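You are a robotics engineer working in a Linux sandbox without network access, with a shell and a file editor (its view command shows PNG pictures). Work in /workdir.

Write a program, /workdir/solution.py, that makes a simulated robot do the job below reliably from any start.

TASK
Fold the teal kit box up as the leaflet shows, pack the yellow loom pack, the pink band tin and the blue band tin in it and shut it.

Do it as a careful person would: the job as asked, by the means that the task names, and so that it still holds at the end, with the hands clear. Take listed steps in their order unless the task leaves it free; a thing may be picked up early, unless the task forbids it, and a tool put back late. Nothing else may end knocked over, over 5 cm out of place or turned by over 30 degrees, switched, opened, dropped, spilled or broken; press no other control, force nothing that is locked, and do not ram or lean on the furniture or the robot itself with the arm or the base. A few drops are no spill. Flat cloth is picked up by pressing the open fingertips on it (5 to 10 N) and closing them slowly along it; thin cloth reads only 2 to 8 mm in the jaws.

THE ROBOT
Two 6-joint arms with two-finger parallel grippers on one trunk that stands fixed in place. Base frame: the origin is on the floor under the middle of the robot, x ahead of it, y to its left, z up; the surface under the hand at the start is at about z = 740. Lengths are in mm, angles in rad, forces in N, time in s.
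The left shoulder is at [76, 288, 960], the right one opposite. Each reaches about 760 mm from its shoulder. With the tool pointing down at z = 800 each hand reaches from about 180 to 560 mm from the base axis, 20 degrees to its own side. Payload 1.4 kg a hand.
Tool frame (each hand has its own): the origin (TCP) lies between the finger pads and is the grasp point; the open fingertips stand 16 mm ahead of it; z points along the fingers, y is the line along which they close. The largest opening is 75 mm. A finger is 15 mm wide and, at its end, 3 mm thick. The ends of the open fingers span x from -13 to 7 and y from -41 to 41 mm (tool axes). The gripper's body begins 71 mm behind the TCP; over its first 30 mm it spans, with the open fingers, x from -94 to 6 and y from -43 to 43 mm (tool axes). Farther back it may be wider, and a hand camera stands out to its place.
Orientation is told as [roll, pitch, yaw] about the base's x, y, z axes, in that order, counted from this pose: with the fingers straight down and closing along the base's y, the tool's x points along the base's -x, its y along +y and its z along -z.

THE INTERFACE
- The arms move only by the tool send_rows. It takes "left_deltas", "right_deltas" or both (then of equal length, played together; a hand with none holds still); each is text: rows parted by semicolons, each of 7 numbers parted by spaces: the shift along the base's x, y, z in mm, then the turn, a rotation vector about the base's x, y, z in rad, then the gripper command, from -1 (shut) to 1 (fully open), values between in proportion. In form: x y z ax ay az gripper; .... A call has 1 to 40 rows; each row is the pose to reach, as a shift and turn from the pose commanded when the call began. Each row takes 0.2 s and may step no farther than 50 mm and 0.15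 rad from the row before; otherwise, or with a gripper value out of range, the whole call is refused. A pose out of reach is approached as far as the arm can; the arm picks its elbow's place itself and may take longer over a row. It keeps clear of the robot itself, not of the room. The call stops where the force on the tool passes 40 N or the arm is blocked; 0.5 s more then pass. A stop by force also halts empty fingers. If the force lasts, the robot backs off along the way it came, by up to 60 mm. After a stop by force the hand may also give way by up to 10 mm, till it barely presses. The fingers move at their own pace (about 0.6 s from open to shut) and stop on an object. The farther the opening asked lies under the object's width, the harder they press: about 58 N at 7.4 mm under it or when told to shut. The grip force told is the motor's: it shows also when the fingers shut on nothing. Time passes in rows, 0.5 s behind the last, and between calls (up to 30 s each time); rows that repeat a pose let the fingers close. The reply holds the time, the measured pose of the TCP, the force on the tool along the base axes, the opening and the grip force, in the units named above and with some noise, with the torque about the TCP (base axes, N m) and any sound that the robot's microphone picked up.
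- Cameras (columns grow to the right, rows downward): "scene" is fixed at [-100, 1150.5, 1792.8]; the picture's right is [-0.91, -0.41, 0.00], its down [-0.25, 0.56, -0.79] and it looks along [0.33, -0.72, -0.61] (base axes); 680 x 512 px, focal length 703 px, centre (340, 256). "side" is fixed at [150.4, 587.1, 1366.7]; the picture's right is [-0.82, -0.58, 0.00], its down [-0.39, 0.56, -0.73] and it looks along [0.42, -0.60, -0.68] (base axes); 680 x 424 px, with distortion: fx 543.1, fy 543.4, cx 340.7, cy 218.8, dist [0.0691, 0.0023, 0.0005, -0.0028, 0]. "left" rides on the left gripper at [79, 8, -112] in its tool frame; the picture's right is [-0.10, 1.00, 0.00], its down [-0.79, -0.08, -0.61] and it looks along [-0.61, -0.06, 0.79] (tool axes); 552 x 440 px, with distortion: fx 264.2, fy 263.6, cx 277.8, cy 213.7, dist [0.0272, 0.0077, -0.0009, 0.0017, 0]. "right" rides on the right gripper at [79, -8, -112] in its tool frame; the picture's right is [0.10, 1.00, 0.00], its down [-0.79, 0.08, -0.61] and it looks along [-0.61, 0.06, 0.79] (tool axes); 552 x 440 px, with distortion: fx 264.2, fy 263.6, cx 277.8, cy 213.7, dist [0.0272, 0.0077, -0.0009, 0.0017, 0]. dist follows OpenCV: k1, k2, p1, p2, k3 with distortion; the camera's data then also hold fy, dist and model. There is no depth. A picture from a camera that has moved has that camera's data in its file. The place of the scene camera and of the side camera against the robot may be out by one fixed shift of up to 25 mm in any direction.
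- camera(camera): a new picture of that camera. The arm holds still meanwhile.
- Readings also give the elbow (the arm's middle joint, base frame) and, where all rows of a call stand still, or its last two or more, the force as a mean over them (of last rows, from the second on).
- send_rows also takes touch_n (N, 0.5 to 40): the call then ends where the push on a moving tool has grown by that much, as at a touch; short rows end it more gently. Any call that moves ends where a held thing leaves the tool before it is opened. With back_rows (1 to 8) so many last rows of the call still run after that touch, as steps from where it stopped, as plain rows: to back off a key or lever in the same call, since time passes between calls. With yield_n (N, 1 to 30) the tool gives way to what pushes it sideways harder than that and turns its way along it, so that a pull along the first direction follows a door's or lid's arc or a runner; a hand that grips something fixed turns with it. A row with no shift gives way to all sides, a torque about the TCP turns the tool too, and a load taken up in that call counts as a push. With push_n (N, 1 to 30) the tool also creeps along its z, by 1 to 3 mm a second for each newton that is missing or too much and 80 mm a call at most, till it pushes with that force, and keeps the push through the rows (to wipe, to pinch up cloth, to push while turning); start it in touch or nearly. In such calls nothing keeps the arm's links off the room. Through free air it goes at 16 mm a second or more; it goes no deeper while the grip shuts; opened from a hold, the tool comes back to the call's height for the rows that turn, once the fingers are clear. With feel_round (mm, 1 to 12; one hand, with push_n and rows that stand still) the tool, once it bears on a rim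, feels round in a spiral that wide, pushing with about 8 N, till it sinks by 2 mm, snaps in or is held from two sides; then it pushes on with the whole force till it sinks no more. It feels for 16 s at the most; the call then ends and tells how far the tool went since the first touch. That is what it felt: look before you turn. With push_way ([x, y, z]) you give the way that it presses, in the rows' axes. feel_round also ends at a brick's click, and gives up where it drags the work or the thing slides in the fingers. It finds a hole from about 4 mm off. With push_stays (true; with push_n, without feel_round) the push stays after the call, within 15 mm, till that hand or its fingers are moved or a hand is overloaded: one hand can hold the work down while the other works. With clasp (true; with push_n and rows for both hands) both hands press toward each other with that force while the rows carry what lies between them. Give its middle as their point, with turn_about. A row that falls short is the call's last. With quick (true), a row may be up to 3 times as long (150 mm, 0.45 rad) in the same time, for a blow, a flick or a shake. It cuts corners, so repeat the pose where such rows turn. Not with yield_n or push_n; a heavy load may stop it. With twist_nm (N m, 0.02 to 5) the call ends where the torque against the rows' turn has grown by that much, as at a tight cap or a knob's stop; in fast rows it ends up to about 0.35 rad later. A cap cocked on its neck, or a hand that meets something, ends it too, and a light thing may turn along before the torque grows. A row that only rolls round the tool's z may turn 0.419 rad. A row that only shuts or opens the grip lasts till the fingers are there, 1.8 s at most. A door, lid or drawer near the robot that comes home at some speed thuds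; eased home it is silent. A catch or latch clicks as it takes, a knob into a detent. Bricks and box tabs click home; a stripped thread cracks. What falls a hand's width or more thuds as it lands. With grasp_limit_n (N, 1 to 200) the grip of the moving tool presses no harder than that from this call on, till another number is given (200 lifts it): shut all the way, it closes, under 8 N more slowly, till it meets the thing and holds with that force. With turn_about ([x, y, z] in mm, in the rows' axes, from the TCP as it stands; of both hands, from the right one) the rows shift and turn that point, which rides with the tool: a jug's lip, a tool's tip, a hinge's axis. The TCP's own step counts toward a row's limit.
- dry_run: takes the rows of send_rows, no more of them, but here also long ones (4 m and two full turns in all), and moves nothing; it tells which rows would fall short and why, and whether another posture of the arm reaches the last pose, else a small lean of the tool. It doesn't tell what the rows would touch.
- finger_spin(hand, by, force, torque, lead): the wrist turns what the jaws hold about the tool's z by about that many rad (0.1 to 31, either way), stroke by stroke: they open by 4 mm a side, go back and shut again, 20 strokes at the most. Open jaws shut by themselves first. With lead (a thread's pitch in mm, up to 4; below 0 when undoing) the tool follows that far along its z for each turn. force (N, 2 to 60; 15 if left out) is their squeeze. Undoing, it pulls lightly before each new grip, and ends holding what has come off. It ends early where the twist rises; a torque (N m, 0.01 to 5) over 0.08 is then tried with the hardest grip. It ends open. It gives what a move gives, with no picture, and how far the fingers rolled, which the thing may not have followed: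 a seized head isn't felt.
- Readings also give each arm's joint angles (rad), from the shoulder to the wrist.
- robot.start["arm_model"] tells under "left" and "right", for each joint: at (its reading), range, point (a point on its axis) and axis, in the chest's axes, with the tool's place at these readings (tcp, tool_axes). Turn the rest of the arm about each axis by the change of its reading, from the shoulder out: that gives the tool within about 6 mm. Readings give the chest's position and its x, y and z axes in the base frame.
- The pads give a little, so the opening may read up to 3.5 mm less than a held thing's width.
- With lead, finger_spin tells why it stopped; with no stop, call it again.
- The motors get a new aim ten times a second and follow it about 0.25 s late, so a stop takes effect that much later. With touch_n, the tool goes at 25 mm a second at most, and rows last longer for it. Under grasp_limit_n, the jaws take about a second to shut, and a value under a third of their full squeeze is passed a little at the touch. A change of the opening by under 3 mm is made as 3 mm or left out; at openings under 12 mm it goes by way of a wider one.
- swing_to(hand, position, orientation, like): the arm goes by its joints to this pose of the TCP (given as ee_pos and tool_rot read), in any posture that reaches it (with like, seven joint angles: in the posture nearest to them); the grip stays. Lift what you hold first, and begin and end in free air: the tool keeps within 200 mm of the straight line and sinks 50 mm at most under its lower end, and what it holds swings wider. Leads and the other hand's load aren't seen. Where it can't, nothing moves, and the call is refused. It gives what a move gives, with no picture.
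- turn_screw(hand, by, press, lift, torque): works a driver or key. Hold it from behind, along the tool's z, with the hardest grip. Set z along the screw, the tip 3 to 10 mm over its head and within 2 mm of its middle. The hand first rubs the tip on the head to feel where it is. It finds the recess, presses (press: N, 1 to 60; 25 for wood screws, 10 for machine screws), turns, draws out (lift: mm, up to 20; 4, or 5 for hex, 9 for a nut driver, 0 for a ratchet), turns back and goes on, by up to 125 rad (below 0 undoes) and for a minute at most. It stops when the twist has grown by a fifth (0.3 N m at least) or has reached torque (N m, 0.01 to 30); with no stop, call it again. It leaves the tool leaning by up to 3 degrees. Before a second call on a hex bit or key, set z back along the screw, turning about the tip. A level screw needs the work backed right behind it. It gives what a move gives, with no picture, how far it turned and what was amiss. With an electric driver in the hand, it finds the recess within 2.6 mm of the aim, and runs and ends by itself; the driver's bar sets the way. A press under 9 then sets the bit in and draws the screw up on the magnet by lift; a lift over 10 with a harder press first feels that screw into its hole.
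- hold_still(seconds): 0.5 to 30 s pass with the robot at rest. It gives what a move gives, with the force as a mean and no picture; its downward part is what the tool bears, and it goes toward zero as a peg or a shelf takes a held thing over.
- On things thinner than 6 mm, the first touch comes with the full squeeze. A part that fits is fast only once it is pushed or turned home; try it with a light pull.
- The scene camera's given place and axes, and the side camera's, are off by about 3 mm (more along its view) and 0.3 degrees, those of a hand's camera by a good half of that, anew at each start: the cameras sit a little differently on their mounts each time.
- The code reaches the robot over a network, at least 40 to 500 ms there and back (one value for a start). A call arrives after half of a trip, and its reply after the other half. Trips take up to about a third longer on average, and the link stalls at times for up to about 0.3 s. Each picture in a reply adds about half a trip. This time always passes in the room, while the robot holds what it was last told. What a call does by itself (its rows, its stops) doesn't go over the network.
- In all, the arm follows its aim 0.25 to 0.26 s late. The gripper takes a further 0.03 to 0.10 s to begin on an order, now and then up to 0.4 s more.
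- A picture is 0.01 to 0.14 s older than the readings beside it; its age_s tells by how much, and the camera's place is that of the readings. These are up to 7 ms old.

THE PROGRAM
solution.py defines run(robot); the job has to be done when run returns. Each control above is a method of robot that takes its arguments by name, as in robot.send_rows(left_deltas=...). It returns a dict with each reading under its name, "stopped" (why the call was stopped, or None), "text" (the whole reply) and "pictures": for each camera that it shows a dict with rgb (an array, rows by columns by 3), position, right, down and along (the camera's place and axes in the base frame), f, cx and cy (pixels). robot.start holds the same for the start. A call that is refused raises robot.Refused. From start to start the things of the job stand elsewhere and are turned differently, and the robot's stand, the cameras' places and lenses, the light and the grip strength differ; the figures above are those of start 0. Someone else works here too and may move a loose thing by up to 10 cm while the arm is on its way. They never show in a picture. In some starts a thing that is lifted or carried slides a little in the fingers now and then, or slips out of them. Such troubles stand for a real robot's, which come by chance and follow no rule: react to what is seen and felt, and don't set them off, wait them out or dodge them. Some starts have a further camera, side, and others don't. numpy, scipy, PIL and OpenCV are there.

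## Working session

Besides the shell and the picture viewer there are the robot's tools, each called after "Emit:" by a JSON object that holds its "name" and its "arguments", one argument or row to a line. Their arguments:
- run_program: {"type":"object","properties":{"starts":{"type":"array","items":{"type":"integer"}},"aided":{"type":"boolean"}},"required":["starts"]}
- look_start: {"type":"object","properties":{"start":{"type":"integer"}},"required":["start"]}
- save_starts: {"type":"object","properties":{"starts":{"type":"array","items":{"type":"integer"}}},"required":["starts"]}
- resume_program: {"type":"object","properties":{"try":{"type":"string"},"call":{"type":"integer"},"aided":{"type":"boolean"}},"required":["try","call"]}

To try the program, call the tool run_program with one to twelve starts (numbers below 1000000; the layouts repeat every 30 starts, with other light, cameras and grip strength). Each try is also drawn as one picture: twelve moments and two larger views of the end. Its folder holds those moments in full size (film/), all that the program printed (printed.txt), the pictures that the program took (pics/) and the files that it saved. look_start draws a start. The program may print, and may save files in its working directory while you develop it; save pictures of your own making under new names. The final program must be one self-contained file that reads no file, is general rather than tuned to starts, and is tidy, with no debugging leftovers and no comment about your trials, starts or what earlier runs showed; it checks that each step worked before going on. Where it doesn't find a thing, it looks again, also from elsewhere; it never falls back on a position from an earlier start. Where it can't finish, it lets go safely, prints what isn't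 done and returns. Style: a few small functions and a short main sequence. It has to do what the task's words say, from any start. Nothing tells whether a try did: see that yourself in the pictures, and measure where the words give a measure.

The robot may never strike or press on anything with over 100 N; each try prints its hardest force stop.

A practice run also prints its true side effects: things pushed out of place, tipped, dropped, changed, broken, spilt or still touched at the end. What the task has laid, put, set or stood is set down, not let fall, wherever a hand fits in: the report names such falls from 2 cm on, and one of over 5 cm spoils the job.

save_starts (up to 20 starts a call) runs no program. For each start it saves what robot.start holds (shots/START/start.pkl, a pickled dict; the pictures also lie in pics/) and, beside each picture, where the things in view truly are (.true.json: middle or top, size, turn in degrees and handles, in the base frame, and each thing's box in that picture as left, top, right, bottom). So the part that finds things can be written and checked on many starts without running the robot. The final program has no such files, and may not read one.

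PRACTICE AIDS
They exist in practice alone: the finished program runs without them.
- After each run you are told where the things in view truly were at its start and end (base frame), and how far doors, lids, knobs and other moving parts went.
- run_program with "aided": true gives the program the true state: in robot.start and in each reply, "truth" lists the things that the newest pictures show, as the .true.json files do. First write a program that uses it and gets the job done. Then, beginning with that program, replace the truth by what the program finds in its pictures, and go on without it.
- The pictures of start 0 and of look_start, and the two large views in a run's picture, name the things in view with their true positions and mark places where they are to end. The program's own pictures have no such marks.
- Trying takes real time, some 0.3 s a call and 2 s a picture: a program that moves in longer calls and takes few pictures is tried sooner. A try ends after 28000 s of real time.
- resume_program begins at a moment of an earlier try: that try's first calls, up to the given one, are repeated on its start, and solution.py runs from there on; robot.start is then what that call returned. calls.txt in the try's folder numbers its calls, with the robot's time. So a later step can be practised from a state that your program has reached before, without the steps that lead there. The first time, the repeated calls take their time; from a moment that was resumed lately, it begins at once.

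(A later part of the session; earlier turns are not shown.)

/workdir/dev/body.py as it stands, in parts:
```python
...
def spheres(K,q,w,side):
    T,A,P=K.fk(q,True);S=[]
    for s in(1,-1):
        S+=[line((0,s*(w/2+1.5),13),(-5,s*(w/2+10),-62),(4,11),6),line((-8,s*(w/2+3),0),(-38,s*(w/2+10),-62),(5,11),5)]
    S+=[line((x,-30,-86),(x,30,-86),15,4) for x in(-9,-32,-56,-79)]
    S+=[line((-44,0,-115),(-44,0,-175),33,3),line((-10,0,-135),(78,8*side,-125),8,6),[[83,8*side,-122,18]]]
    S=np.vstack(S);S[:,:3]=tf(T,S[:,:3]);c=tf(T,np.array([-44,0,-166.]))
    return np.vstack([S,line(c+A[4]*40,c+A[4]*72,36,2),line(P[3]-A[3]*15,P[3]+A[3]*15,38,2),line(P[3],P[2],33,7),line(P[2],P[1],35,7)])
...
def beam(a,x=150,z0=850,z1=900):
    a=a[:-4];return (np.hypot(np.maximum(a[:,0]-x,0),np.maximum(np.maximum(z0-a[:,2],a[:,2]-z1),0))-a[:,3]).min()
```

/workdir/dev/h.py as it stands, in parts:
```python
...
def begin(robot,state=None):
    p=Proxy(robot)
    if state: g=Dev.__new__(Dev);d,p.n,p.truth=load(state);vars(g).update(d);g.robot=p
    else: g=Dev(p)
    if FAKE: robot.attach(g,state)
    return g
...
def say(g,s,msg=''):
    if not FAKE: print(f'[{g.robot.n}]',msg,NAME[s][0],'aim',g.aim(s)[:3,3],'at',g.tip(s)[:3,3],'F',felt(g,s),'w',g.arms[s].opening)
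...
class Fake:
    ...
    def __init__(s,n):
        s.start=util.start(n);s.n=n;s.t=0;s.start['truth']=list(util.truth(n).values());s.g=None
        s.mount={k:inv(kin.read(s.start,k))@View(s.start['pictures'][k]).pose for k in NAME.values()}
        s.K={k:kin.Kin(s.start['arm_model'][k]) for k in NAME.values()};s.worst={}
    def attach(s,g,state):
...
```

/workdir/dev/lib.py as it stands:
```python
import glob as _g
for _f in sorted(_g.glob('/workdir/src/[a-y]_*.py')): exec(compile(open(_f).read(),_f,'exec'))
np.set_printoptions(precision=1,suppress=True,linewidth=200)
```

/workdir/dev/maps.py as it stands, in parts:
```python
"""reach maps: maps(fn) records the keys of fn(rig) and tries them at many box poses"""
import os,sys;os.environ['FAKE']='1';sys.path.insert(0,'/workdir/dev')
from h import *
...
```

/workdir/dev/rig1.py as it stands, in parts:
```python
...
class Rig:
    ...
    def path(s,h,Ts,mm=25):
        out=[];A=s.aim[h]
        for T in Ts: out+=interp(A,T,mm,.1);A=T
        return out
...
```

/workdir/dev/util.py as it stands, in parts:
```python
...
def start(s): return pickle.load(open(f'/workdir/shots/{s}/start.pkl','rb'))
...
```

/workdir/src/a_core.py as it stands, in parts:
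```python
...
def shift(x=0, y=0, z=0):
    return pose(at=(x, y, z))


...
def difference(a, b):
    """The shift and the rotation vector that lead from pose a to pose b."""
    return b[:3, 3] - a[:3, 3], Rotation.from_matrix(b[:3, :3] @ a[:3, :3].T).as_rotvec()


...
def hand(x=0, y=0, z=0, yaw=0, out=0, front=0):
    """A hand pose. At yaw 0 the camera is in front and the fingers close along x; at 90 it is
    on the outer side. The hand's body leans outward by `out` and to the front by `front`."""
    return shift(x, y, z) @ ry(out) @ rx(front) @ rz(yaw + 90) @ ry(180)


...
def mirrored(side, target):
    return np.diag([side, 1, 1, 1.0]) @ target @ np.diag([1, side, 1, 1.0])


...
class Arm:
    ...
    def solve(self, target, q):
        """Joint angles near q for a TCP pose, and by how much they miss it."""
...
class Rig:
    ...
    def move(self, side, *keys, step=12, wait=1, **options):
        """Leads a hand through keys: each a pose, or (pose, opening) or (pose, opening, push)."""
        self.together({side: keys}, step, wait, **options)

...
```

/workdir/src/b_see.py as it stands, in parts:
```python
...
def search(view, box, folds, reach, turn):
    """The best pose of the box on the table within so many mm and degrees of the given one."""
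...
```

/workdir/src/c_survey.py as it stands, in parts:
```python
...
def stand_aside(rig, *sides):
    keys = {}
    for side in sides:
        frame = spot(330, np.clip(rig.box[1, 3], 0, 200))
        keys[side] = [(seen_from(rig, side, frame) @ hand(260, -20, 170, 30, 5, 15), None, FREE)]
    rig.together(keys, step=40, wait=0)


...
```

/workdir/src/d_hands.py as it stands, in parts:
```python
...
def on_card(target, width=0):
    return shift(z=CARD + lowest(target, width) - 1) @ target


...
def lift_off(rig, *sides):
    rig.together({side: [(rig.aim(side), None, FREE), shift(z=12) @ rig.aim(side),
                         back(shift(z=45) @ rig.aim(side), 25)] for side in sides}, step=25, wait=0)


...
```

```bash
cd /workdir; cat > solution.py <<'E'
import sys;sys.path.insert(0,'/workdir/dev')
from h import *
def run(robot):
    g=begin(robot,(71,42,14));T=on_card(hand(66,-18,0,90,38),44)
    g.move(RIGHT,T,(T,None,(0,0,-1.5)),step=5)
    try:
        for f in(8,14,16,18,20,22,24,26):
            g.move(RIGHT,(T,None,(0,0,-f)),wait=2);a=g.arms[1];say(g,RIGHT,f'{f} {norm(difference(a.command,a.reading)[0]):.0f} {g.robot.last["right_wrist_force"]}')
    except Trouble as e: print(e)
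    lift_off(g,RIGHT)
    T=on_card(hand(66,-18,0,90,38),44);g.move(RIGHT,shift(z=12)@T);g.move(RIGHT,T,(T,None,(0,0,-1.5)),step=5)
    try: g.move(RIGHT,*[(T,None,(0,0,-f)) for f in np.linspace(2,12,25)],wait=5);say(g,RIGHT,'slow')
    except Trouble as e: print(e)
    lift_off(g,RIGHT);stand_aside(g,LEFT,RIGHT)
    import re
    for s,y in((RIGHT,0),(LEFT,200),(RIGHT,150)):
      for z,yaw,out,front in((5,50,22,4),(5,0,0,0),(60,0,0,0),(5,90,20,0),(5,90,20,20),(20,0,0,31),(20,0,45,31),(10,0,22,45),(22,70,36,0),(130,60,12,8)):
        a=g.arms[s];P=lambda x:shift(x,y,740)@rz(-90)@mirrored(s,hand(0,0,z,yaw,out,front))@inv(TIP)
        xs=[400]+list(range(395,200,-5));rows=';'.join(' '.join('%.4f'%v for v in np.r_[(*difference(a.command,P(x)),-1)]) for x in xs)
        t=robot.dry_run(**{a.name+'_deltas':rows})['text'];m=re.search(r'row (\d+)',t);r=int(m.group(1)) if m else None
        if r:
            x=xs[r-1];K=kin.Kin(util.start(14)['arm_model'][a.name]);q=a.q
            for X in (400,x): q=a.solve(P(X),q)[0]
            print(a.name,y,z,yaw,out,front,'x',x,'beam %.0f'%body.beam(body.spheres(K,q,0,-s)),np.degrees(q).round(),t[:110].replace('\n',' '))
        else: print(a.name,y,z,yaw,out,front,t[:80])
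E
```

```text
(no output)
```

Emit:
{"name": "resume_program", "arguments": {
  "try": "071_start14",
  "call": 42,
  "aided": true
}}

```text
start 14: the program ran to its end; ended at 99 s after 41 calls; force stops 0; side effects: none; picture: runs/072_start14/film.png
truly, at the start (base frame, mm): teal kit box middle [350.0, 238.0, 741.0], turned -121.0 degrees; yellow loom pack middle [446.0, -214.0, 758.0], turned -146.0 degrees; teal kit box inside top [354.0, 236.0, 742.0], turned -121.0 degrees; pink band tin middle [362.0, -90.0, 757.0], turned -146.0 degrees; blue band tin middle [404.0, -152.0, 757.0], turned -146.0 degrees; teal kit box right outer wall middle [294.0, 142.0, 741.0], turned to -0.0 degrees (shut 90.0, open 0.0); teal kit box right wall top middle [280.0, 119.0, 741.0], turned to -0.0 degrees (shut 90.0, open 0.0); teal kit box right inner wall middle [266.0, 96.0, 741.0], turned to -0.0 degrees (shut 90.0, open 0.0); teal kit box right back ear middle [361.0, 109.0, 741.0], turned to 0.0 degrees (shut 90.0, open 0.0); teal kit box right front ear middle [233.0, 185.0, 741.0], turned to -0.0 degrees (shut 90.0, open 0.0); teal kit box back wall middle [416.0, 199.0, 741.0], turned to -0.0 degrees (shut 90.0, open 0.0); teal kit box front wall middle [285.0, 276.0, 741.0], turned to 0.0 degrees (shut 90.0, open 0.0); teal kit box right lid wing middle [433.0, 78.0, 741.0], turned to 0.0 degrees (shut 90.0, open 0.0); teal kit box lid middle [480.0, 161.0, 741.0], turned to -0.0 degrees (shut 90.0, open 0.0); teal kit box left outer wall middle [407.0, 333.0, 741.0], turned to -0.0 degrees (shut 90.0, open 0.0); teal kit box left back ear middle [468.0, 291.0, 741.0], turned to 0.0 degrees (shut 90.0, open 0.0)
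truly, at the end (base frame, mm): teal kit box middle [343.0, 259.0, 741.0], turned -96.0 degrees; yellow loom pack middle [446.0, -214.0, 758.0], turned -146.0 degrees; teal kit box inside top [347.0, 259.0, 742.0], turned -96.0 degrees; pink band tin middle [362.0, -90.0, 757.0], turned -146.0 degrees; blue band tin middle [404.0, -152.0, 757.0], turned -146.0 degrees; teal kit box left inner wall middle [360.0, 423.0, 741.0], turned to -0.0 degrees (shut 90.0, open 0.0); teal kit box left wall top middle [357.0, 397.0, 741.0], turned to 0.1 degrees (shut 90.0, open 0.0); teal kit box left front ear middle [280.0, 372.0, 741.0], turned to 0.0 degrees (shut 90.0, open 0.0); teal kit box left outer wall middle [354.0, 370.0, 741.0], turned to 0.0 degrees (shut 90.0, open 0.0); party goods board middle [404.0, -152.0, 744.0], turned -146.0 degrees; teal kit box right inner wall middle [325.0, 95.0, 741.0], turned to -0.0 degrees (shut 90.0, open 0.0); teal kit box left back ear middle [428.0, 356.0, 741.0], turned to 0.0 degrees (shut 90.0, open 0.0); teal kit box right wall top middle [328.0, 122.0, 741.0], turned to 0.1 degrees (shut 90.0, open 0.0); teal kit box right outer wall middle [331.0, 149.0, 741.0], turned to -0.0 degrees (shut 90.0, open 0.0); teal kit box front wall middle [267.0, 267.0, 741.0], turned to 0.0 degrees (shut 90.0, open 0.0); teal kit box right front ear middle [257.0, 162.0, 741.0], turned to 0.0 degrees (shut 90.0, open 0.0)
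truly, parts that move: teal kit box right outer wall turns from 90 (shut) to 0 (open) degrees: -0 at the start, -0 to -0 on the way, -0 at the end; teal kit box right wall top turns from 90 (shut) to 0 (open) degrees: -0 at the start, -0 to 0.1 on the way, 0.1 at the end; teal kit box right inner wall turns from 90 (shut) to 0 (open) degrees: -0 at the start, -0 to -0 on the way, -0 at the end; teal kit box right back ear turns from 90 (shut) to 0 (open) degrees: 0 at the start, 0 to 0 on the way, 0 at the end; teal kit box right front ear turns from 90 (shut) to 0 (open) degrees: -0 at the start, -0 to -0 on the way, 0 at the end; teal kit box back wall turns from 90 (shut) to 0 (open) degrees: -0 at the start, -0 to -0 on the way, -0 at the end; teal kit box front wall turns from 90 (shut) to 0 (open) degrees: 0 at the start, 0 to 0 on the way, 0 at the end; teal kit box right lid wing turns from 90 (shut) to 0 (open) degrees: 0 at the start, 0 to 0 on the way, 0 at the end

left 200 20 0 0 31 x 320 beam 13 [ 26.   9. 154. -11. 103.  23.] left hand would fall short: row 17, 18, 19, 20, 21, 22, 23, 24, 25, 26, 27, 28, 29, 30, 31, 32, 33, 34, 35, 36
left 200 20 0 45 31 x 320 beam 33 [ -7.  26. 162. -43.  48.  20.] left hand would fall short: row 17, 18, 19, 20, 21, 22, 23, 24, 25, 26, 27, 28, 29, 30, 31, 32, 33, 34, 35, 36
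left 200 10 0 22 45 x 325 beam 13 [ 13.  25. 172. -66.  85.  25.] left hand would fall short: row 16, 17, 18, 19, 20, 21, 22, 23, 24, 25, 26, 27, 28, 29, 30, 31, 32, 33, 34, 35
left 200 22 70 36 0 x 220 beam 30 [  9.   4. 159.  11.  54. -60.] left hand would fall short: row 37, 38, 39, 40 (row 37: the arm would meet the robot's body; short by 6.0 mm a
left 200 130 60 12 8 every row is in reach
right 150 5 50 22 4 x 235 beam 11 [65. 48. 89. 21. 85. 17.] right hand would fall short: row 34, 35, 36, 37, 38, 39, 40 (row 34: the arm would meet the robot's body; shor
right 150 5 0 0 0 x 400 beam 51 [50. 84. 17. 77. 90. 50.] right hand would fall short: row 1, 2, 3, 4, 5, 6, 7, 8, 9, 10, 11, 12, 13, 14, 15, 16 (row 1: the arm can't t
right 150 60 0 0 0 x 400 beam 61 [49. 80. 13. 82. 90. 50.] right hand would fall short: row 1, 2, 3, 4, 5, 6, 7, 8, 9, 10, 11, 12, 13, 14, 15, 16, 17, 18 (row 1: joint 4
right 150 5 90 20 0 x 210 beam 2 [ 71.  48.  88.  25.  84. -18.] right hand would fall short: row 39, 40 (row 39: the arm would meet the robot's body; short by 7.0 mm and 0.0 
right 150 5 90 20 20 x 235 beam -30 [ 75.  47.  93.  15. 104. -14.] right hand would fall short: row 34, 35, 36, 37, 38, 39, 40 (row 34: the arm would meet the robot's body; shor
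right 150 20 0 0 31 x 320 beam 13 [ 66.  57.  68.  41. 118.  62.] right hand would fall short: row 17, 18, 19, 20, 21, 22, 23, 24, 25, 26, 27, 28, 29, 30, 31, 32, 33, 34, 35, 3
right 150 20 0 45 31 x 320 beam 33 [ 58.  43. 121. -37.  96.  68.] right hand would fall short: row 17, 18, 19, 20, 21, 22, 23, 24, 25, 26, 27, 28, 29, 30, 31, 32, 33, 34, 35, 3
right 150 10 0 22 45 x 325 beam 19 [ 67.  46. 106. -10. 123.  64.] right hand would fall short: row 16, 17, 18, 19, 20, 21, 22, 23, 24, 25, 26, 27, 28, 29, 30, 31, 32, 33, 34, 3
right 150 22 70 36 0 x 210 beam 15 [ 66.  39. 108.  -0.  76.   0.] right hand would fall short: row 39, 40 (row 39: the arm would meet the robot's body; short by 5.0 mm and 0.0 
right 150 130 60 12 8 x 400 beam 77 [53. 74. 11. 81. 89. -6.] right hand would fall short: row 1, 2, 3, 4, 5, 6, 7, 8, 9, 10, 11 (row 1: joint 4 at its end (1 is at the sho
```

```bash
cd /workdir && head -60 runs/072_start14/printed.txt && ls src dev && wc -l src/*.py
```

```text
[44] 8 68 [-0.4, -1.4, 8.6] r aim [ 66.  -18.    4.2] at [ 66.1 -18.5   4.7] F [-0.1  0.  -8.2] w 44.2
[45] 14 112 [0.5, -0.6, 14.3] r aim [ 66.  -18.    4.2] at [ 68.2 -20.6   2.4] F [  0.    0.1 -14. ] w 44.2
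[46] 16 127 [-1.7, -0.8, 16.4] r aim [ 66.  -18.    4.2] at [ 68.8 -19.8   1.7] F [ -0.1   0.1 -15.9] w 44.2
   ! 47 stopped in row 3 (right hand): the arm was blocked (hand on something outside); the commanded pose is now the measured one
the move was stopped: stopped in row 3 (right hand): the arm was blocked (hand on something outside); the commanded pose is now the measured one
[51] slow r aim [ 66.  -18.    4.2] at [ 73.6 -22.9   1.9] F [ -2.6   0.6 -13.7] w 44.2
right 0 5 50 22 4 x 235 beam 11 [ 54.  27. 128.   4.  81.   6.] right hand would fall short: row 34, 35, 36, 37, 38, 39, 40 (row 34: the arm would meet the robot's body; shor
right 0 5 0 0 0 every row is in reach
right 0 60 0 0 0 every row is in reach
right 0 5 90 20 0 x 210 beam -7 [ 62.  26. 129.   8.  81. -27.] right hand would fall short: row 39, 40 (row 39: the arm would meet the robot's body; short by 7.0 mm and 0.0 
right 0 5 90 20 20 x 235 beam -36 [ 68.  26. 135.  -6. 101. -21.] right hand would fall short: row 34, 35, 36, 37, 38, 39, 40 (row 34: the arm would meet the robot's body; shor
right 0 20 0 0 31 x 320 beam 13 [ 56.  32. 116.  13. 115.  52.] right hand would fall short: row 17, 18, 19, 20, 21, 22, 23, 24, 25, 26, 27, 28, 29, 30, 31, 32, 33, 34, 35, 3
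right 0 20 0 45 31 x 320 beam 29 [ 40.  34. 150. -56.  83.  57.] right hand would fall short: row 17, 18, 19, 20, 21, 22, 23, 24, 25, 26, 27, 28, 29, 30, 31, 32, 33, 34, 35, 3
right 0 10 0 22 45 x 325 beam 12 [ 55.  30. 143. -37. 115.  54.] right hand would fall short: row 16, 17, 18, 19, 20, 21, 22, 23, 24, 25, 26, 27, 28, 29, 30, 31, 32, 33, 34, 3
right 0 22 70 36 0 x 210 beam 3 [ 54.  19. 142. -11.  70. -11.] right hand would fall short: row 39, 40 (row 39: the arm would meet the robot's body; short by 5.0 mm and 0.0 
right 0 130 60 12 8 every row is in reach
left 200 5 50 22 4 x 235 beam 11 [ 18.   9. 155.   4.  71. -29.] left hand would fall short: row 34, 35, 36, 37, 38, 39, 40 (row 34: the arm would meet the robot's body; short
left 200 5 0 0 0 every row is in reach
left 200 60 0 0 0 every row is in reach
left 200 5 90 20 0 x 220 beam 25 [ 26.   5. 159.   7.  72. -62.] left hand would fall short: row 37, 38, 39, 40 (row 37: the arm would meet the robot's body; short by 7.0 mm a
left 200 5 90 20 20 x 245 beam 7 [ 34.   2. 172. -22.  86. -51.] left hand would fall short: row 32, 33, 34, 35, 36, 37, 38, 39, 40 (row 32: the arm would meet the robot's bod
left 200 20 0 0 31 x 320 beam 13 [ 26.   9. 154. -11. 103.  23.] left hand would fall short: row 17, 18, 19, 20, 21, 22, 23, 24, 25, 26, 27, 28, 29, 30, 31, 32, 33, 34, 35, 36
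left 200 20 0 45 31 x 320 beam 33 [ -7.  26. 162. -43.  48.  20.] left hand would fall short: row 17, 18, 19, 20, 21, 22, 23, 24, 25, 26, 27, 28, 29, 30, 31, 32, 33, 34, 35, 36
left 200 10 0 22 45 x 325 beam 13 [ 13.  25. 172. -66.  85.  25.] left hand would fall short: row 16, 17, 18, 19, 20, 21, 22, 23, 24, 25, 26, 27, 28, 29, 30, 31, 32, 33, 34, 35
left 200 22 70 36 0 x 220 beam 30 [  9.   4. 159.  11.  54. -60.] left hand would fall short: row 37, 38, 39, 40 (row 37: the arm would meet the robot's body; short by 6.0 mm a
left 200 130 60 12 8 every row is in reach
right 150 5 50 22 4 x 235 beam 11 [65. 48. 89. 21. 85. 17.] right hand would fall short: row 34, 35, 36, 37, 38, 39, 40 (row 34: the arm would meet the robot's body; shor
right 150 5 0 0 0 x 400 beam 51 [50. 84. 17. 77. 90. 50.] right hand would fall short: row 1, 2, 3, 4, 5, 6, 7, 8, 9, 10, 11, 12, 13, 14, 15, 16 (row 1: the arm can't t
right 150 60 0 0 0 x 400 beam 61 [49. 80. 13. 82. 90. 50.] right hand would fall short: row 1, 2, 3, 4, 5, 6, 7, 8, 9, 10, 11, 12, 13, 14, 15, 16, 17, 18 (row 1: joint 4
right 150 5 90 20 0 x 210 beam 2 [ 71.  48.  88.  25.  84. -18.] right hand would fall short: row 39, 40 (row 39: the arm would meet the robot's body; short by 7.0 mm and 0.0 
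right 150 5 90 20 20 x 235 beam -30 [ 75.  47.  93.  15. 104. -14.] right hand would fall short: row 34, 35, 36, 37, 38, 39, 40 (row 34: the arm would meet the robot's body; shor
right 150 20 0 0 31 x 320 beam 13 [ 66.  57.  68.  41. 118.  62.] right hand would fall short: row 17, 18, 19, 20, 21, 22, 23, 24, 25, 26, 27, 28, 29, 30, 31, 32, 33, 34, 35, 3
right 150 20 0 45 31 x 320 beam 33 [ 58.  43. 121. -37.  96.  68.] right hand would fall short: row 17, 18, 19, 20, 21, 22, 23, 24, 25, 26, 27, 28, 29, 30, 31, 32, 33, 34, 35, 3
right 150 10 0 22 45 x 325 beam 19 [ 67.  46. 106. -10. 123.  64.] right hand would fall short: row 16, 17, 18, 19, 20, 21, 22, 23, 24, 25, 26, 27, 28, 29, 30, 31, 32, 33, 34, 3
right 150 22 70 36 0 x 210 beam 15 [ 66.  39. 108.  -0.  76.   0.] right hand would fall short: row 39, 40 (row 39: the arm would meet the robot's body; short by 5.0 mm and 0.0 
right 150 130 60 12 8 x 400 beam 77 [53. 74. 11. 81. 89. -6.] right hand would fall short: row 1, 2, 3, 4, 5, 6, 7, 8, 9, 10, 11 (row 1: joint 4 at its end (1 is at the sho
dev:
__pycache__
avg.npy
body.py
boxm.py
cal.py
cal_fit.pkl
calfit.py
calmod.py
calobs.pkl
ed.py
fake.py
fk.py
flat.py
h.py
half.npy
kin.py
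lib.py
maps.py
outline.py
reach.py
refine.py
rig0.py
rig1.py
show.py
steps.py
steps_old.py
util.py

src:
a_core.py
b_see.py
c_survey.py
d_hands.py
e_walls.py
f_sides.py
  306 src/a_core.py
  182 src/b_see.py
   70 src/c_survey.py
   67 src/d_hands.py
   86 src/e_walls.py
   64 src/f_sides.py
  775 total
```

```bash
cd /workdir && cat src/a_core.py src/b_see.py
```

```text
"""Folds the teal kit box, packs the loom pack and the two tins in it and shuts it.

Lengths are in mm and angles in degrees, except for joint angles and rotation vectors (rad).
The box frame lies under the middle of the box's floor: x to the right, y toward the lid, z up.
Hand poses are those of the point between the fingertips, written for the right hand in the box
frame; for the left hand they are mirrored.
"""
import itertools

import cv2
import numpy as np
from numpy.linalg import inv, norm
from scipy.ndimage import map_coordinates
from scipy.optimize import least_squares
from scipy.spatial.transform import Rotation

LEFT, RIGHT = -1, 1
NAME = {LEFT: "left", RIGHT: "right"}
TABLE = 740.0
CARD = 1.5
FREE = (0, 0, 0)


class Trouble(Exception):
    """A step did not work."""


# ---------------------------------------------------------------- poses

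def pose(turn=(0, 0, 0), at=(0, 0, 0)):
    matrix = np.eye(4)
    matrix[:3, :3] = cv2.Rodrigues(np.array(turn, float))[0]
    matrix[:3, 3] = at
    return matrix


def shift(x=0, y=0, z=0):
    return pose(at=(x, y, z))


def rx(angle):
    return pose((np.radians(angle), 0, 0))


def ry(angle):
    return pose((0, np.radians(angle), 0))


def rz(angle):
    return pose((0, 0, np.radians(angle)))


def sin(angle):
    return np.sin(np.radians(angle))


def cos(angle):
    return np.cos(np.radians(angle))


def heading(frame):
    return np.degrees(np.arctan2(frame[1, 0], frame[0, 0]))


def apply(frame, points):
    return np.asarray(points) @ frame[:3, :3].T + frame[:3, 3]


def difference(a, b):
    """The shift and the rotation vector that lead from pose a to pose b."""
    return b[:3, 3] - a[:3, 3], Rotation.from_matrix(b[:3, :3] @ a[:3, :3].T).as_rotvec()


def blend(a, b, share):
    way, turn = difference(a, b)
    return shift(*(a[:3, 3] + way * share)) @ pose(turn * share) @ shift(*-a[:3, 3]) @ a


def steps(a, b, longest, widest):
    way, turn = difference(a, b)
    return int(max(norm(way) / longest, norm(turn) / widest)) + 1


def hand(x=0, y=0, z=0, yaw=0, out=0, front=0):
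    """A hand pose. At yaw 0 the camera is in front and the fingers close along x; at 90 it is
    on the outer side. The hand's body leans outward by `out` and to the front by `front`."""
    return shift(x, y, z) @ ry(out) @ rx(front) @ rz(yaw + 90) @ ry(180)


def back(target, distance):
    """The same pose, drawn back along the fingers."""
    return target @ shift(0, 0, -distance)


def mirrored(side, target):
    return np.diag([side, 1, 1, 1.0]) @ target @ np.diag([1, side, 1, 1.0])


TIP = shift(0, 0, 16)


# ---------------------------------------------------------------- the arms

class Arm:
    """One arm's kinematics, its calibration and what it was last told."""

    JOINTS = [0, 1, 3, 4, 5, 6]
    STIFFNESS = np.array([80, 80, 80, 10, 10, 10.0])
    FRICTION = np.array([0.18, 0.42, 0.35, 0.055, 0.048, 0.042])
    # How far joint zeros, the arm's base and its camera's mount may lie from their stated places.
    SPREAD = np.r_[np.radians([1.5, 1, 1, 4, 3, 3, 0.6, 0.9, 3]), 30, 30, 6, np.radians([0.2] * 3), [1.3] * 3]

    def __init__(self, side, start):
        self.side, self.name = side, NAME[side]
        model, chest = start["arm_model"][self.name], np.array(start["chest position"])
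        self.home, self.range, points, axes = (np.array(model[key])[self.JOINTS]
                                               for key in ("at", "range", "point", "axis"))
        self.points, self.axes = points + chest, axes / norm(axes, axis=1)[:, None]
        self.tool = pose(Rotation.from_matrix(np.array(model["tool_axes"]).T).as_rotvec(), model["tcp"] + chest)
        self.error, self.sightings = np.zeros(18), []
        self.trim, self.drift = np.zeros(6), np.zeros(6)
        self.width = 75.0
        self.read(start)
        self.rest()

    def chain(self, q):
        """The TCP's pose at joint angles q, and each joint's place and axis."""
        frame, points, axes = np.eye(4), [], []
        for point, axis, angle in zip(self.points, self.axes, q - self.home):
            points.append(apply(frame, point))
            axes.append(frame[:3, :3] @ axis)
            joint = pose(axis * angle)
            joint[:3, 3] = point - joint[:3, :3] @ point
            frame = frame @ joint
        return frame @ self.tool, np.array(points), np.array(axes)

    def solve(self, target, q):
        """Joint angles near q for a TCP pose, and by how much they miss it."""
        for _ in range(40):
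            tcp, points, axes = self.chain(q)
            way, turn = difference(tcp, target)
            miss = np.r_[way, 200 * turn]
            if norm(miss) < 0.03:
                break
            jacobian = np.hstack([np.cross(axes, tcp[:3, 3] - points), 200 * axes]).T
            change = np.linalg.solve(jacobian.T @ jacobian + 25 * np.eye(6), jacobian.T @ miss)
            q = q + change * min(1, 0.4 / np.abs(change).max())
        return q, norm(miss)

    def base(self, error=None):
        error = self.error if error is None else error
        return shift(350, 0, TABLE) @ pose(error[6:9], error[9:12]) @ shift(-350, 0, -TABLE)

    def tcp(self, q, error=None):
        """Where the TCP truly is when the joints read q."""
        error = self.error if error is None else error
        return self.base(error) @ self.chain(q + error[:6])[0]

    def tip(self):
        return self.tcp(self.q) @ TIP

    def reach(self, tip, q, margin=0.01):
        """Joint readings near q that bring the fingertips to a pose, or None."""
        q, miss = self.solve(inv(self.base()) @ tip @ inv(TIP), q + self.error[:6])
        q = q - self.error[:6]
        inside = np.all(q > self.range[:, 0] + margin) and np.all(q < self.range[:, 1] - margin)
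        return q if miss < 1 and inside else None

    def levers(self, q):
        """Joint torques per newton at the fingertips."""
        tcp, points, axes = self.chain(q)
        return np.cross(axes, (tcp @ TIP)[:3, 3] - points) / 1000

    def lag(self, q, push):
        """How far the soft joints must be told beyond q to rest there and push so hard."""
        return self.trim + (self.levers(q) @ push + self.drift * self.FRICTION) / self.STIFFNESS

    def plan(self, tip, push):
        """Works out the TCP pose to command for the next row."""
        q = self.reach(tip, self.goal)
        if q is None:
            raise Trouble(f"the {self.name} hand cannot reach far enough")
        self.drift = np.clip(self.drift + (q - self.goal) / 0.003, -1, 1)
        self.goal, self.aim, self.push = q, tip, push
        self.planned = self.chain(q + self.lag(q, push))[0]

    def read(self, reply):
        turn = Rotation.from_euler("xyz", reply[self.name + "_tool_rot"]).as_rotvec()
        self.reading = pose(turn, reply[self.name + "_ee_pos"]) @ ry(180)
        self.q = self.solve(self.reading, np.array(reply[self.name + "_joint angles"])[self.JOINTS])[0]
        self.opening = reply[self.name + "_grip_width"]

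    def rest(self):
        """Takes the present pose as the commanded one."""
        self.command = self.planned = self.reading
        self.goal, self.aim, self.push = self.q, self.tip(), np.zeros(3)

    def learn(self, mount, camera):
        """Refits the calibration with one more true pose of the hand's camera."""
        self.sightings.append((self.q, mount, camera))

        def misfit(scaled):
            error, parts = scaled * self.SPREAD, [scaled]
            for q, mount, camera in self.sightings:
                to_tip = inv(mount) @ TIP
                way, turn = difference(self.camera(q, mount, error) @ to_tip, camera @ to_tip)
                parts += [way, 220 * turn]
            return np.concatenate(parts)

        fit = least_squares(misfit, self.error / self.SPREAD, loss="soft_l1", f_scale=2, max_nfev=8)
        self.error = fit.x * self.SPREAD
        self.aim = self.tcp(self.goal) @ TIP

    def camera(self, q, mount, error=None):
        error = self.error if error is None else error
        return self.tcp(q, error) @ mount @ pose(error[12:15], error[15:])


class Rig:
    """The robot, and what is known of the box: its pose and the angles of its folds."""

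    def __init__(self, robot):
        self.robot = robot
        self.arms = {side: Arm(side, robot.start) for side in NAME}
        self.box, self.folds = np.eye(4), {}
        self.heard = ""

    def aim(self, side):
        return mirrored(side, inv(self.box) @ self.arms[side].aim)

    def tip(self, side):
        return mirrored(side, inv(self.box) @ self.arms[side].tip())

    def move(self, side, *keys, step=12, wait=1, **options):
        """Leads a hand through keys: each a pose, or (pose, opening) or (pose, opening, push)."""
        self.together({side: keys}, step, wait, **options)

    def together(self, keys, step=12, wait=1, **options):
        """The same for one or both hands; they arrive at their keys at the same time."""
        arms = [self.arms[side] for side in keys]
        before = [dict(vars(arm)) for arm in arms]
        try:
            rows = [row for goals in zip(*keys.values()) for row in self.leg(arms, goals, step)]
        except Trouble:
            for arm, state in zip(arms, before):
                vars(arm).update(state)
            raise
        rows += rows[-1:] * wait
        for first in range(0, len(rows), 40):
            self.send(arms, rows[first:first + 40], options)

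    def leg(self, arms, keys, step):
        """The rows up to each arm's next key: for each arm a TCP command and an opening."""
        goals, count = [], 1
        for arm, key in zip(arms, keys):
            target, width, push = (*key, None)[:3] if isinstance(key, tuple) else (key, None, None)
            target = self.box @ mirrored(arm.side, target)
            width = arm.width if width is None else min(width, 75)
            push = arm.push if push is None else self.box[:3, :3] @ np.multiply(push, (arm.side, 1, 1))
            count = max(count, steps(arm.aim, target, step, 0.1),
                        int(max(abs(width - arm.width) / 13, norm(push - arm.push) / 2.6)) + 1)
            goals.append((target, width, push))
        for left in range(count, 0, -1):
            last = [arm.planned for arm in arms]
            for arm, (target, width, push) in zip(arms, goals):
                arm.width += (width - arm.width) / left
                arm.plan(blend(arm.aim, target, 1 / left), arm.push + (push - arm.push) / left)
            parts = max(steps(old, arm.planned, 48, 0.145) for old, arm in zip(last, arms))
            for part in range(1, parts + 1):
                yield [(blend(old, arm.planned, part / parts), arm.width) for old, arm in zip(last, arms)]

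    def send(self, arms, rows, options):
        deltas = {}
        for arm, own in zip(arms, zip(*rows)):
            numbers = [np.r_[(*difference(arm.command, command), width / 37.5 - 1)] for command, width in own]
            deltas[arm.name + "_deltas"] = ";".join(" ".join(f"{v:.4f}" for v in row) for row in numbers)
            arm.command = own[-1][0]
        reply = self.robot.send_rows(**deltas, **options)
        self.heard += reply["text"]
        for arm in self.arms.values():
            arm.read(reply)
        if reply["stopped"]:
            for arm in self.arms.values():
                arm.rest()
            raise Trouble(f"the move was stopped: {reply['stopped']}")

    def settle(self, side, tolerance=1.0):
        """Takes out what a free hand lies off its aim."""
        arm = self.arms[side]
        for _ in range(2):
            if norm(arm.tip()[:3, 3] - arm.aim[:3, 3]) < tolerance:
                break
            miss = arm.goal - arm.q
            arm.trim = np.clip(arm.trim + 0.7 * miss * (miss * arm.drift > 0), -0.012, 0.012)
            arm.drift = np.where(np.abs(miss) > 0.0008, np.sign(miss), arm.drift)
            self.move(side, self.aim(side), wait=1)

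    def view(self, camera):
        """A new picture of a hand's camera (given by its side) or of a fixed one (by name)."""
        name = NAME.get(camera, camera)
        view = View(self.robot.camera(camera=name)["pictures"][name])
        if camera in NAME:
            arm = self.arms[camera]
            view.mount = inv(arm.reading) @ view.pose
            view.pose = arm.camera(arm.q, view.mount)
        return view


# ---------------------------------------------------------------- the box's shape

def symmetric(half):
    return half + [(-x, y) for x, y in reversed(half)]


def blank_panels():
    """For each panel of the flat blank: its parent, a point of its crease, its way out, its rim."""
    panels = {
        "floor": (None, (0, 0), (0, 1), symmetric([(85.7, -51), (85.7, 51)])),
        "front": ("floor", (0, -51), (0, -1), symmetric([(7.5, -94), (10.5, -101.2), (83.3, -101.2), (83.3, -51)])),
        "back": ("floor", (0, 51), (0, 1), symmetric([(83.3, 51), (83.3, 100), (77.2, 101)])),
        "lid": ("back", (0, 101), (0, 1), symmetric([(77.2, 101), (77.2, 200.6)])),
        "tuck": ("lid", (0, 200.6), (0, 1), symmetric([(72, 200.6), (72, 228), (65.6, 241.5), (52, 245.8)]))}
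    ear = [(83.3, 53), (129.8, 56.7), (129.8, 83.8), (105, 98.3), (83.3, 99.6)]
    wing = [(77.2, 103.5), (86, 106), (96.4, 113), (107.5, 127), (118.5, 146), (118.5, 182), (77.2, 196.5)]
    for side in NAME:
        for name, parent, rim in (
                ("front ear", "front", [(x, -y) for x, y in ear]), ("back ear", "back", ear), ("wing", "lid", wing),
                ("outer", "floor", [(85.7, -52.6), (135.7, -52.6), (135.7, 52.6), (85.7, 52.6)]),
                ("top", ("outer", side), [(135.7, -48.8), (140.4, -48.6), (140.4, 48.6), (135.7, 48.8)]),
                ("inner", ("top", side), [(140.4, -48.6), (189, -45.7), (189, 45.7), (140.4, 48.6)])):
            rim = [(side * x, y) for x, y in rim]
            panels[name, side] = parent, rim[0], (side, 0), rim
    return panels


def rim_samples(rim, spacing=3.0):
    """Points along a rim, each with the rim's direction and its outward normal."""
    rim = np.array(rim, float)
    sense = np.sign(cv2.contourArea(rim.astype(np.float32), True))
    for a, b in zip(rim, np.roll(rim, -1, 0)):
        along = (b - a) / norm(b - a)
        for t in np.linspace(0, 1, int(norm(b - a) / spacing) + 2)[:-1]:
            yield [*(a + t * (b - a)), 0], [*along, 0], [sense * along[1], -sense * along[0], 0]


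PANELS = blank_panels()
RIMS = [np.array(list(rim_samples(panel[3]))) for panel in PANELS.values()]
OWNER = np.concatenate([np.full(len(rim), i) for i, rim in enumerate(RIMS)])
SAMPLES = np.concatenate(RIMS)


def panel_frames(folds):
    frames = {None: shift(z=CARD / 2)}
    for name, (parent, crease, way, _) in PANELS.items():
        turn = np.radians(folds.get(name, 0)) * np.array([way[1], -way[0], 0])
        frames[name] = frames[parent] @ shift(*crease) @ pose(turn) @ shift(*np.negative(crease))
    return np.array([frames[name] for name in PANELS])


def placed(frames, owner, points):
    return np.einsum("nij,nj->ni", frames[owner, :3, :3], points) + frames[owner, :3, 3]


# ---------------------------------------------------------------- seeing the box

class View:
    """A picture with its camera. `card` is 1 on teal, -1 on the light table and 0 where unsure."""

    def __init__(self, picture):
        self.rgb = picture["rgb"].astype(np.float32)
        axes = np.array([picture["right"], picture["down"], picture["along"]]).T
        self.pose = pose(Rotation.from_matrix(axes).as_rotvec(), picture["position"])
        self.focal = np.array([picture["f"], picture.get("fy", picture["f"])])
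        self.centre = np.array([picture["cx"], picture["cy"]])
        self.lens = picture.get("dist", np.zeros(5))
        smooth = cv2.GaussianBlur(self.rgb, (0, 0), 0.8) + 6
        cyan = smooth[..., 1:].mean(2)
        self.teal = (cyan - smooth[..., 0]) / (cyan + smooth[..., 0])
        light = np.clip((smooth[..., 0] - 70) / 25, 0, 1)
        self.card = np.clip((self.teal - 0.15) / 0.08, -light, 1)

    def project(self, points, camera=None):
        local = apply(inv(self.pose if camera is None else camera), points)
        depth = np.maximum(local[..., 2], 1)
        x, y = np.clip(local[..., 0] / depth, -3, 3), np.clip(local[..., 1] / depth, -3, 3)
        k1, k2, p1, p2, k3 = self.lens
        r = x * x + y * y
        gain = 1 + r * (k1 + r * (k2 + r * k3))
        return np.stack([x * gain + 2 * p1 * x * y + p2 * (r + 2 * x * x),
                         y * gain + 2 * p2 * x * y + p1 * (r + 2 * y * y)], -1) * self.focal + self.centre


def pick(image, pixels, outside=0.0):
    return map_coordinates(image, [pixels[..., 1], pixels[..., 0]], order=1, cval=outside)


def outline(view, box, folds):
    """The box's silhouette: for each point its panel, its place on that, its pixel and normal."""
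    frames = box @ panel_frames(folds)
    point, along, outward = SAMPLES[:, 0], SAMPLES[:, 1], SAMPLES[:, 2]
    at, ahead, beyond, above = (view.project(placed(frames, OWNER, point + d)) for d in (0, along, outward, (0, 0, 1)))
    normal = (ahead - at)[:, ::-1] * (1, -1)
    normal /= norm(normal, axis=1)[:, None] + 1e-9
    normal *= np.sign(((beyond - at) * normal).sum(1))[:, None]
    face = np.sign(((above - at) * normal).sum(1))[:, None] * CARD / 2
    mask = np.zeros(view.card.shape, np.uint8)
    for index in range(len(PANELS)):
        cv2.fillPoly(mask, [np.int32(at[OWNER == index] * 8)], 1, shift=3)
    at = at + face * (above - at)
    keep = np.all([pick(mask, at + d * normal, 1) == 0 for d in (2.5, 5)], 0)
    return OWNER[keep], (point + face * (0, 0, 1))[keep], at[keep], normal[keep]


def agreement(view, box, folds):
    """How many points of the silhouette have card inside and table outside, less those reversed."""
    _, _, at, normal = outline(view, box, folds)
    return (pick(view.card, at - 3 * normal) - pick(view.card, at + 3 * normal)).sum() / 2


def search(view, box, folds, reach, turn):
    """The best pose of the box on the table within so many mm and degrees of the given one."""
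    while reach > 3:
        owner, points, at, normal = outline(view, box, folds)
        if len(owner) < 20:
            break
        some = np.linspace(0, len(owner) - 1, 150).astype(int)
        points = placed(panel_frames(folds), owner[some], points[some])
        count = 21 if reach > 40 else 9
        gap = 2 * reach / (count - 1) * view.focal[0] / norm(view.pose[:3, 3] - box[:3, 3])
        card = cv2.GaussianBlur(view.card, (0, 0), max(gap / 2.5, 1))
        steps = np.linspace(-reach, reach, count)
        ways = np.array([(x, y, 0) for x in steps for y in steps])
        best = []
        for angle in np.linspace(-turn, turn, count):
            pixels = view.project(apply(box @ rz(angle), points) + ways[:, None])
            across = normal[some] * max(gap * 0.6, 2.5)
            score = (pick(card, pixels - across) - pick(card, pixels + across)).sum(1)
            best.append((score.max(), angle, ways[score.argmax()]))
        _, angle, way = max(best, key=lambda each: each[0])
        box = shift(*way) @ box @ rz(angle)
        reach, turn = reach * 2.5 / (count - 1), turn * 3 / (count - 1)
    return box


def edges(view, at, normal, span):
    """Where the picture changes from card to table within `span` pixels of each point."""
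    steps = np.arange(-span - 3, span + 3.1, 0.5)
    line = at[:, None] + steps[:, None] * normal[:, None]
    teal, red = pick(view.teal, line, np.nan), pick(view.rgb[..., 0], line, np.nan)
    valid = (teal[:, :-12] - teal[:, 12:] > 0.15) & (red[:, 12:] > red[:, :-12] * 1.6 + 10) & (red[:, 12:] > 70)
    strength = np.nan_to_num(valid * (red[:, 7:-5] - red[:, 5:-7]))
    best = strength.argmax(1)
    ramp = np.take_along_axis(red, best[:, None] + np.arange(13), 1)
    low, high = ramp[:, :2].mean(1)[:, None], ramp[:, -2:].mean(1)[:, None]
    offset = steps[best] + 6.05 - 0.5 * np.clip((ramp - low) / (high - low + 1e-6), 0, 1).sum(1)
    return at + np.nan_to_num(offset)[:, None] * normal, (strength.max(1) > 8) & np.isfinite(offset)


def refine(view, box, folds, loose=(), camera_spread=(0.004, 1.2), box_spread=20.0):
    """Fits the camera's pose, the box's pose and the loose folds to the edges in the picture.
    Returns them with the number of edge points that agree."""
    spread = np.r_[np.repeat(camera_spread, 3), box_spread, box_spread, box_spread / 2, [15] * len(loose)]
    start, scaled, agreeing = view.pose, np.zeros(len(spread)), 0

    def state(scaled):
        x = scaled * spread
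        angles = {**folds, **{name: folds.get(name, 0) + d for name, d in zip(loose, x[9:])}}
        return start @ pose(x[:3], x[3:6]), box @ shift(x[6], x[7]) @ rz(x[8]), angles

    for span in (12, 7, 4, 2):
        view.pose, *shape = state(scaled)
        owner, points, at, normal = outline(view, *shape)
        target, found = edges(view, at, normal, span)
        if found.sum() < 25:
            agreeing = 0
            break
        owner, points, target, normal = owner[found], points[found], target[found], normal[found]

        def misfit(scaled):
            camera, place, angles = state(scaled)
            pixels = view.project(placed(place @ panel_frames(angles), owner, points), camera)
            off, soft = ((pixels - target) * normal).sum(1), max(span / 5, 0.5)
            return np.r_[np.sign(off) * np.sqrt(np.log1p((off / soft) ** 2)) * 0.4, scaled]

        fit = least_squares(misfit, scaled, method="lm", max_nfev=12 * len(scaled))
        scaled, agreeing = fit.x, int((np.abs(fit.fun[:len(owner)]) < 0.55).sum())
    view.pose = start
    return (*state(scaled), agreeing)
```

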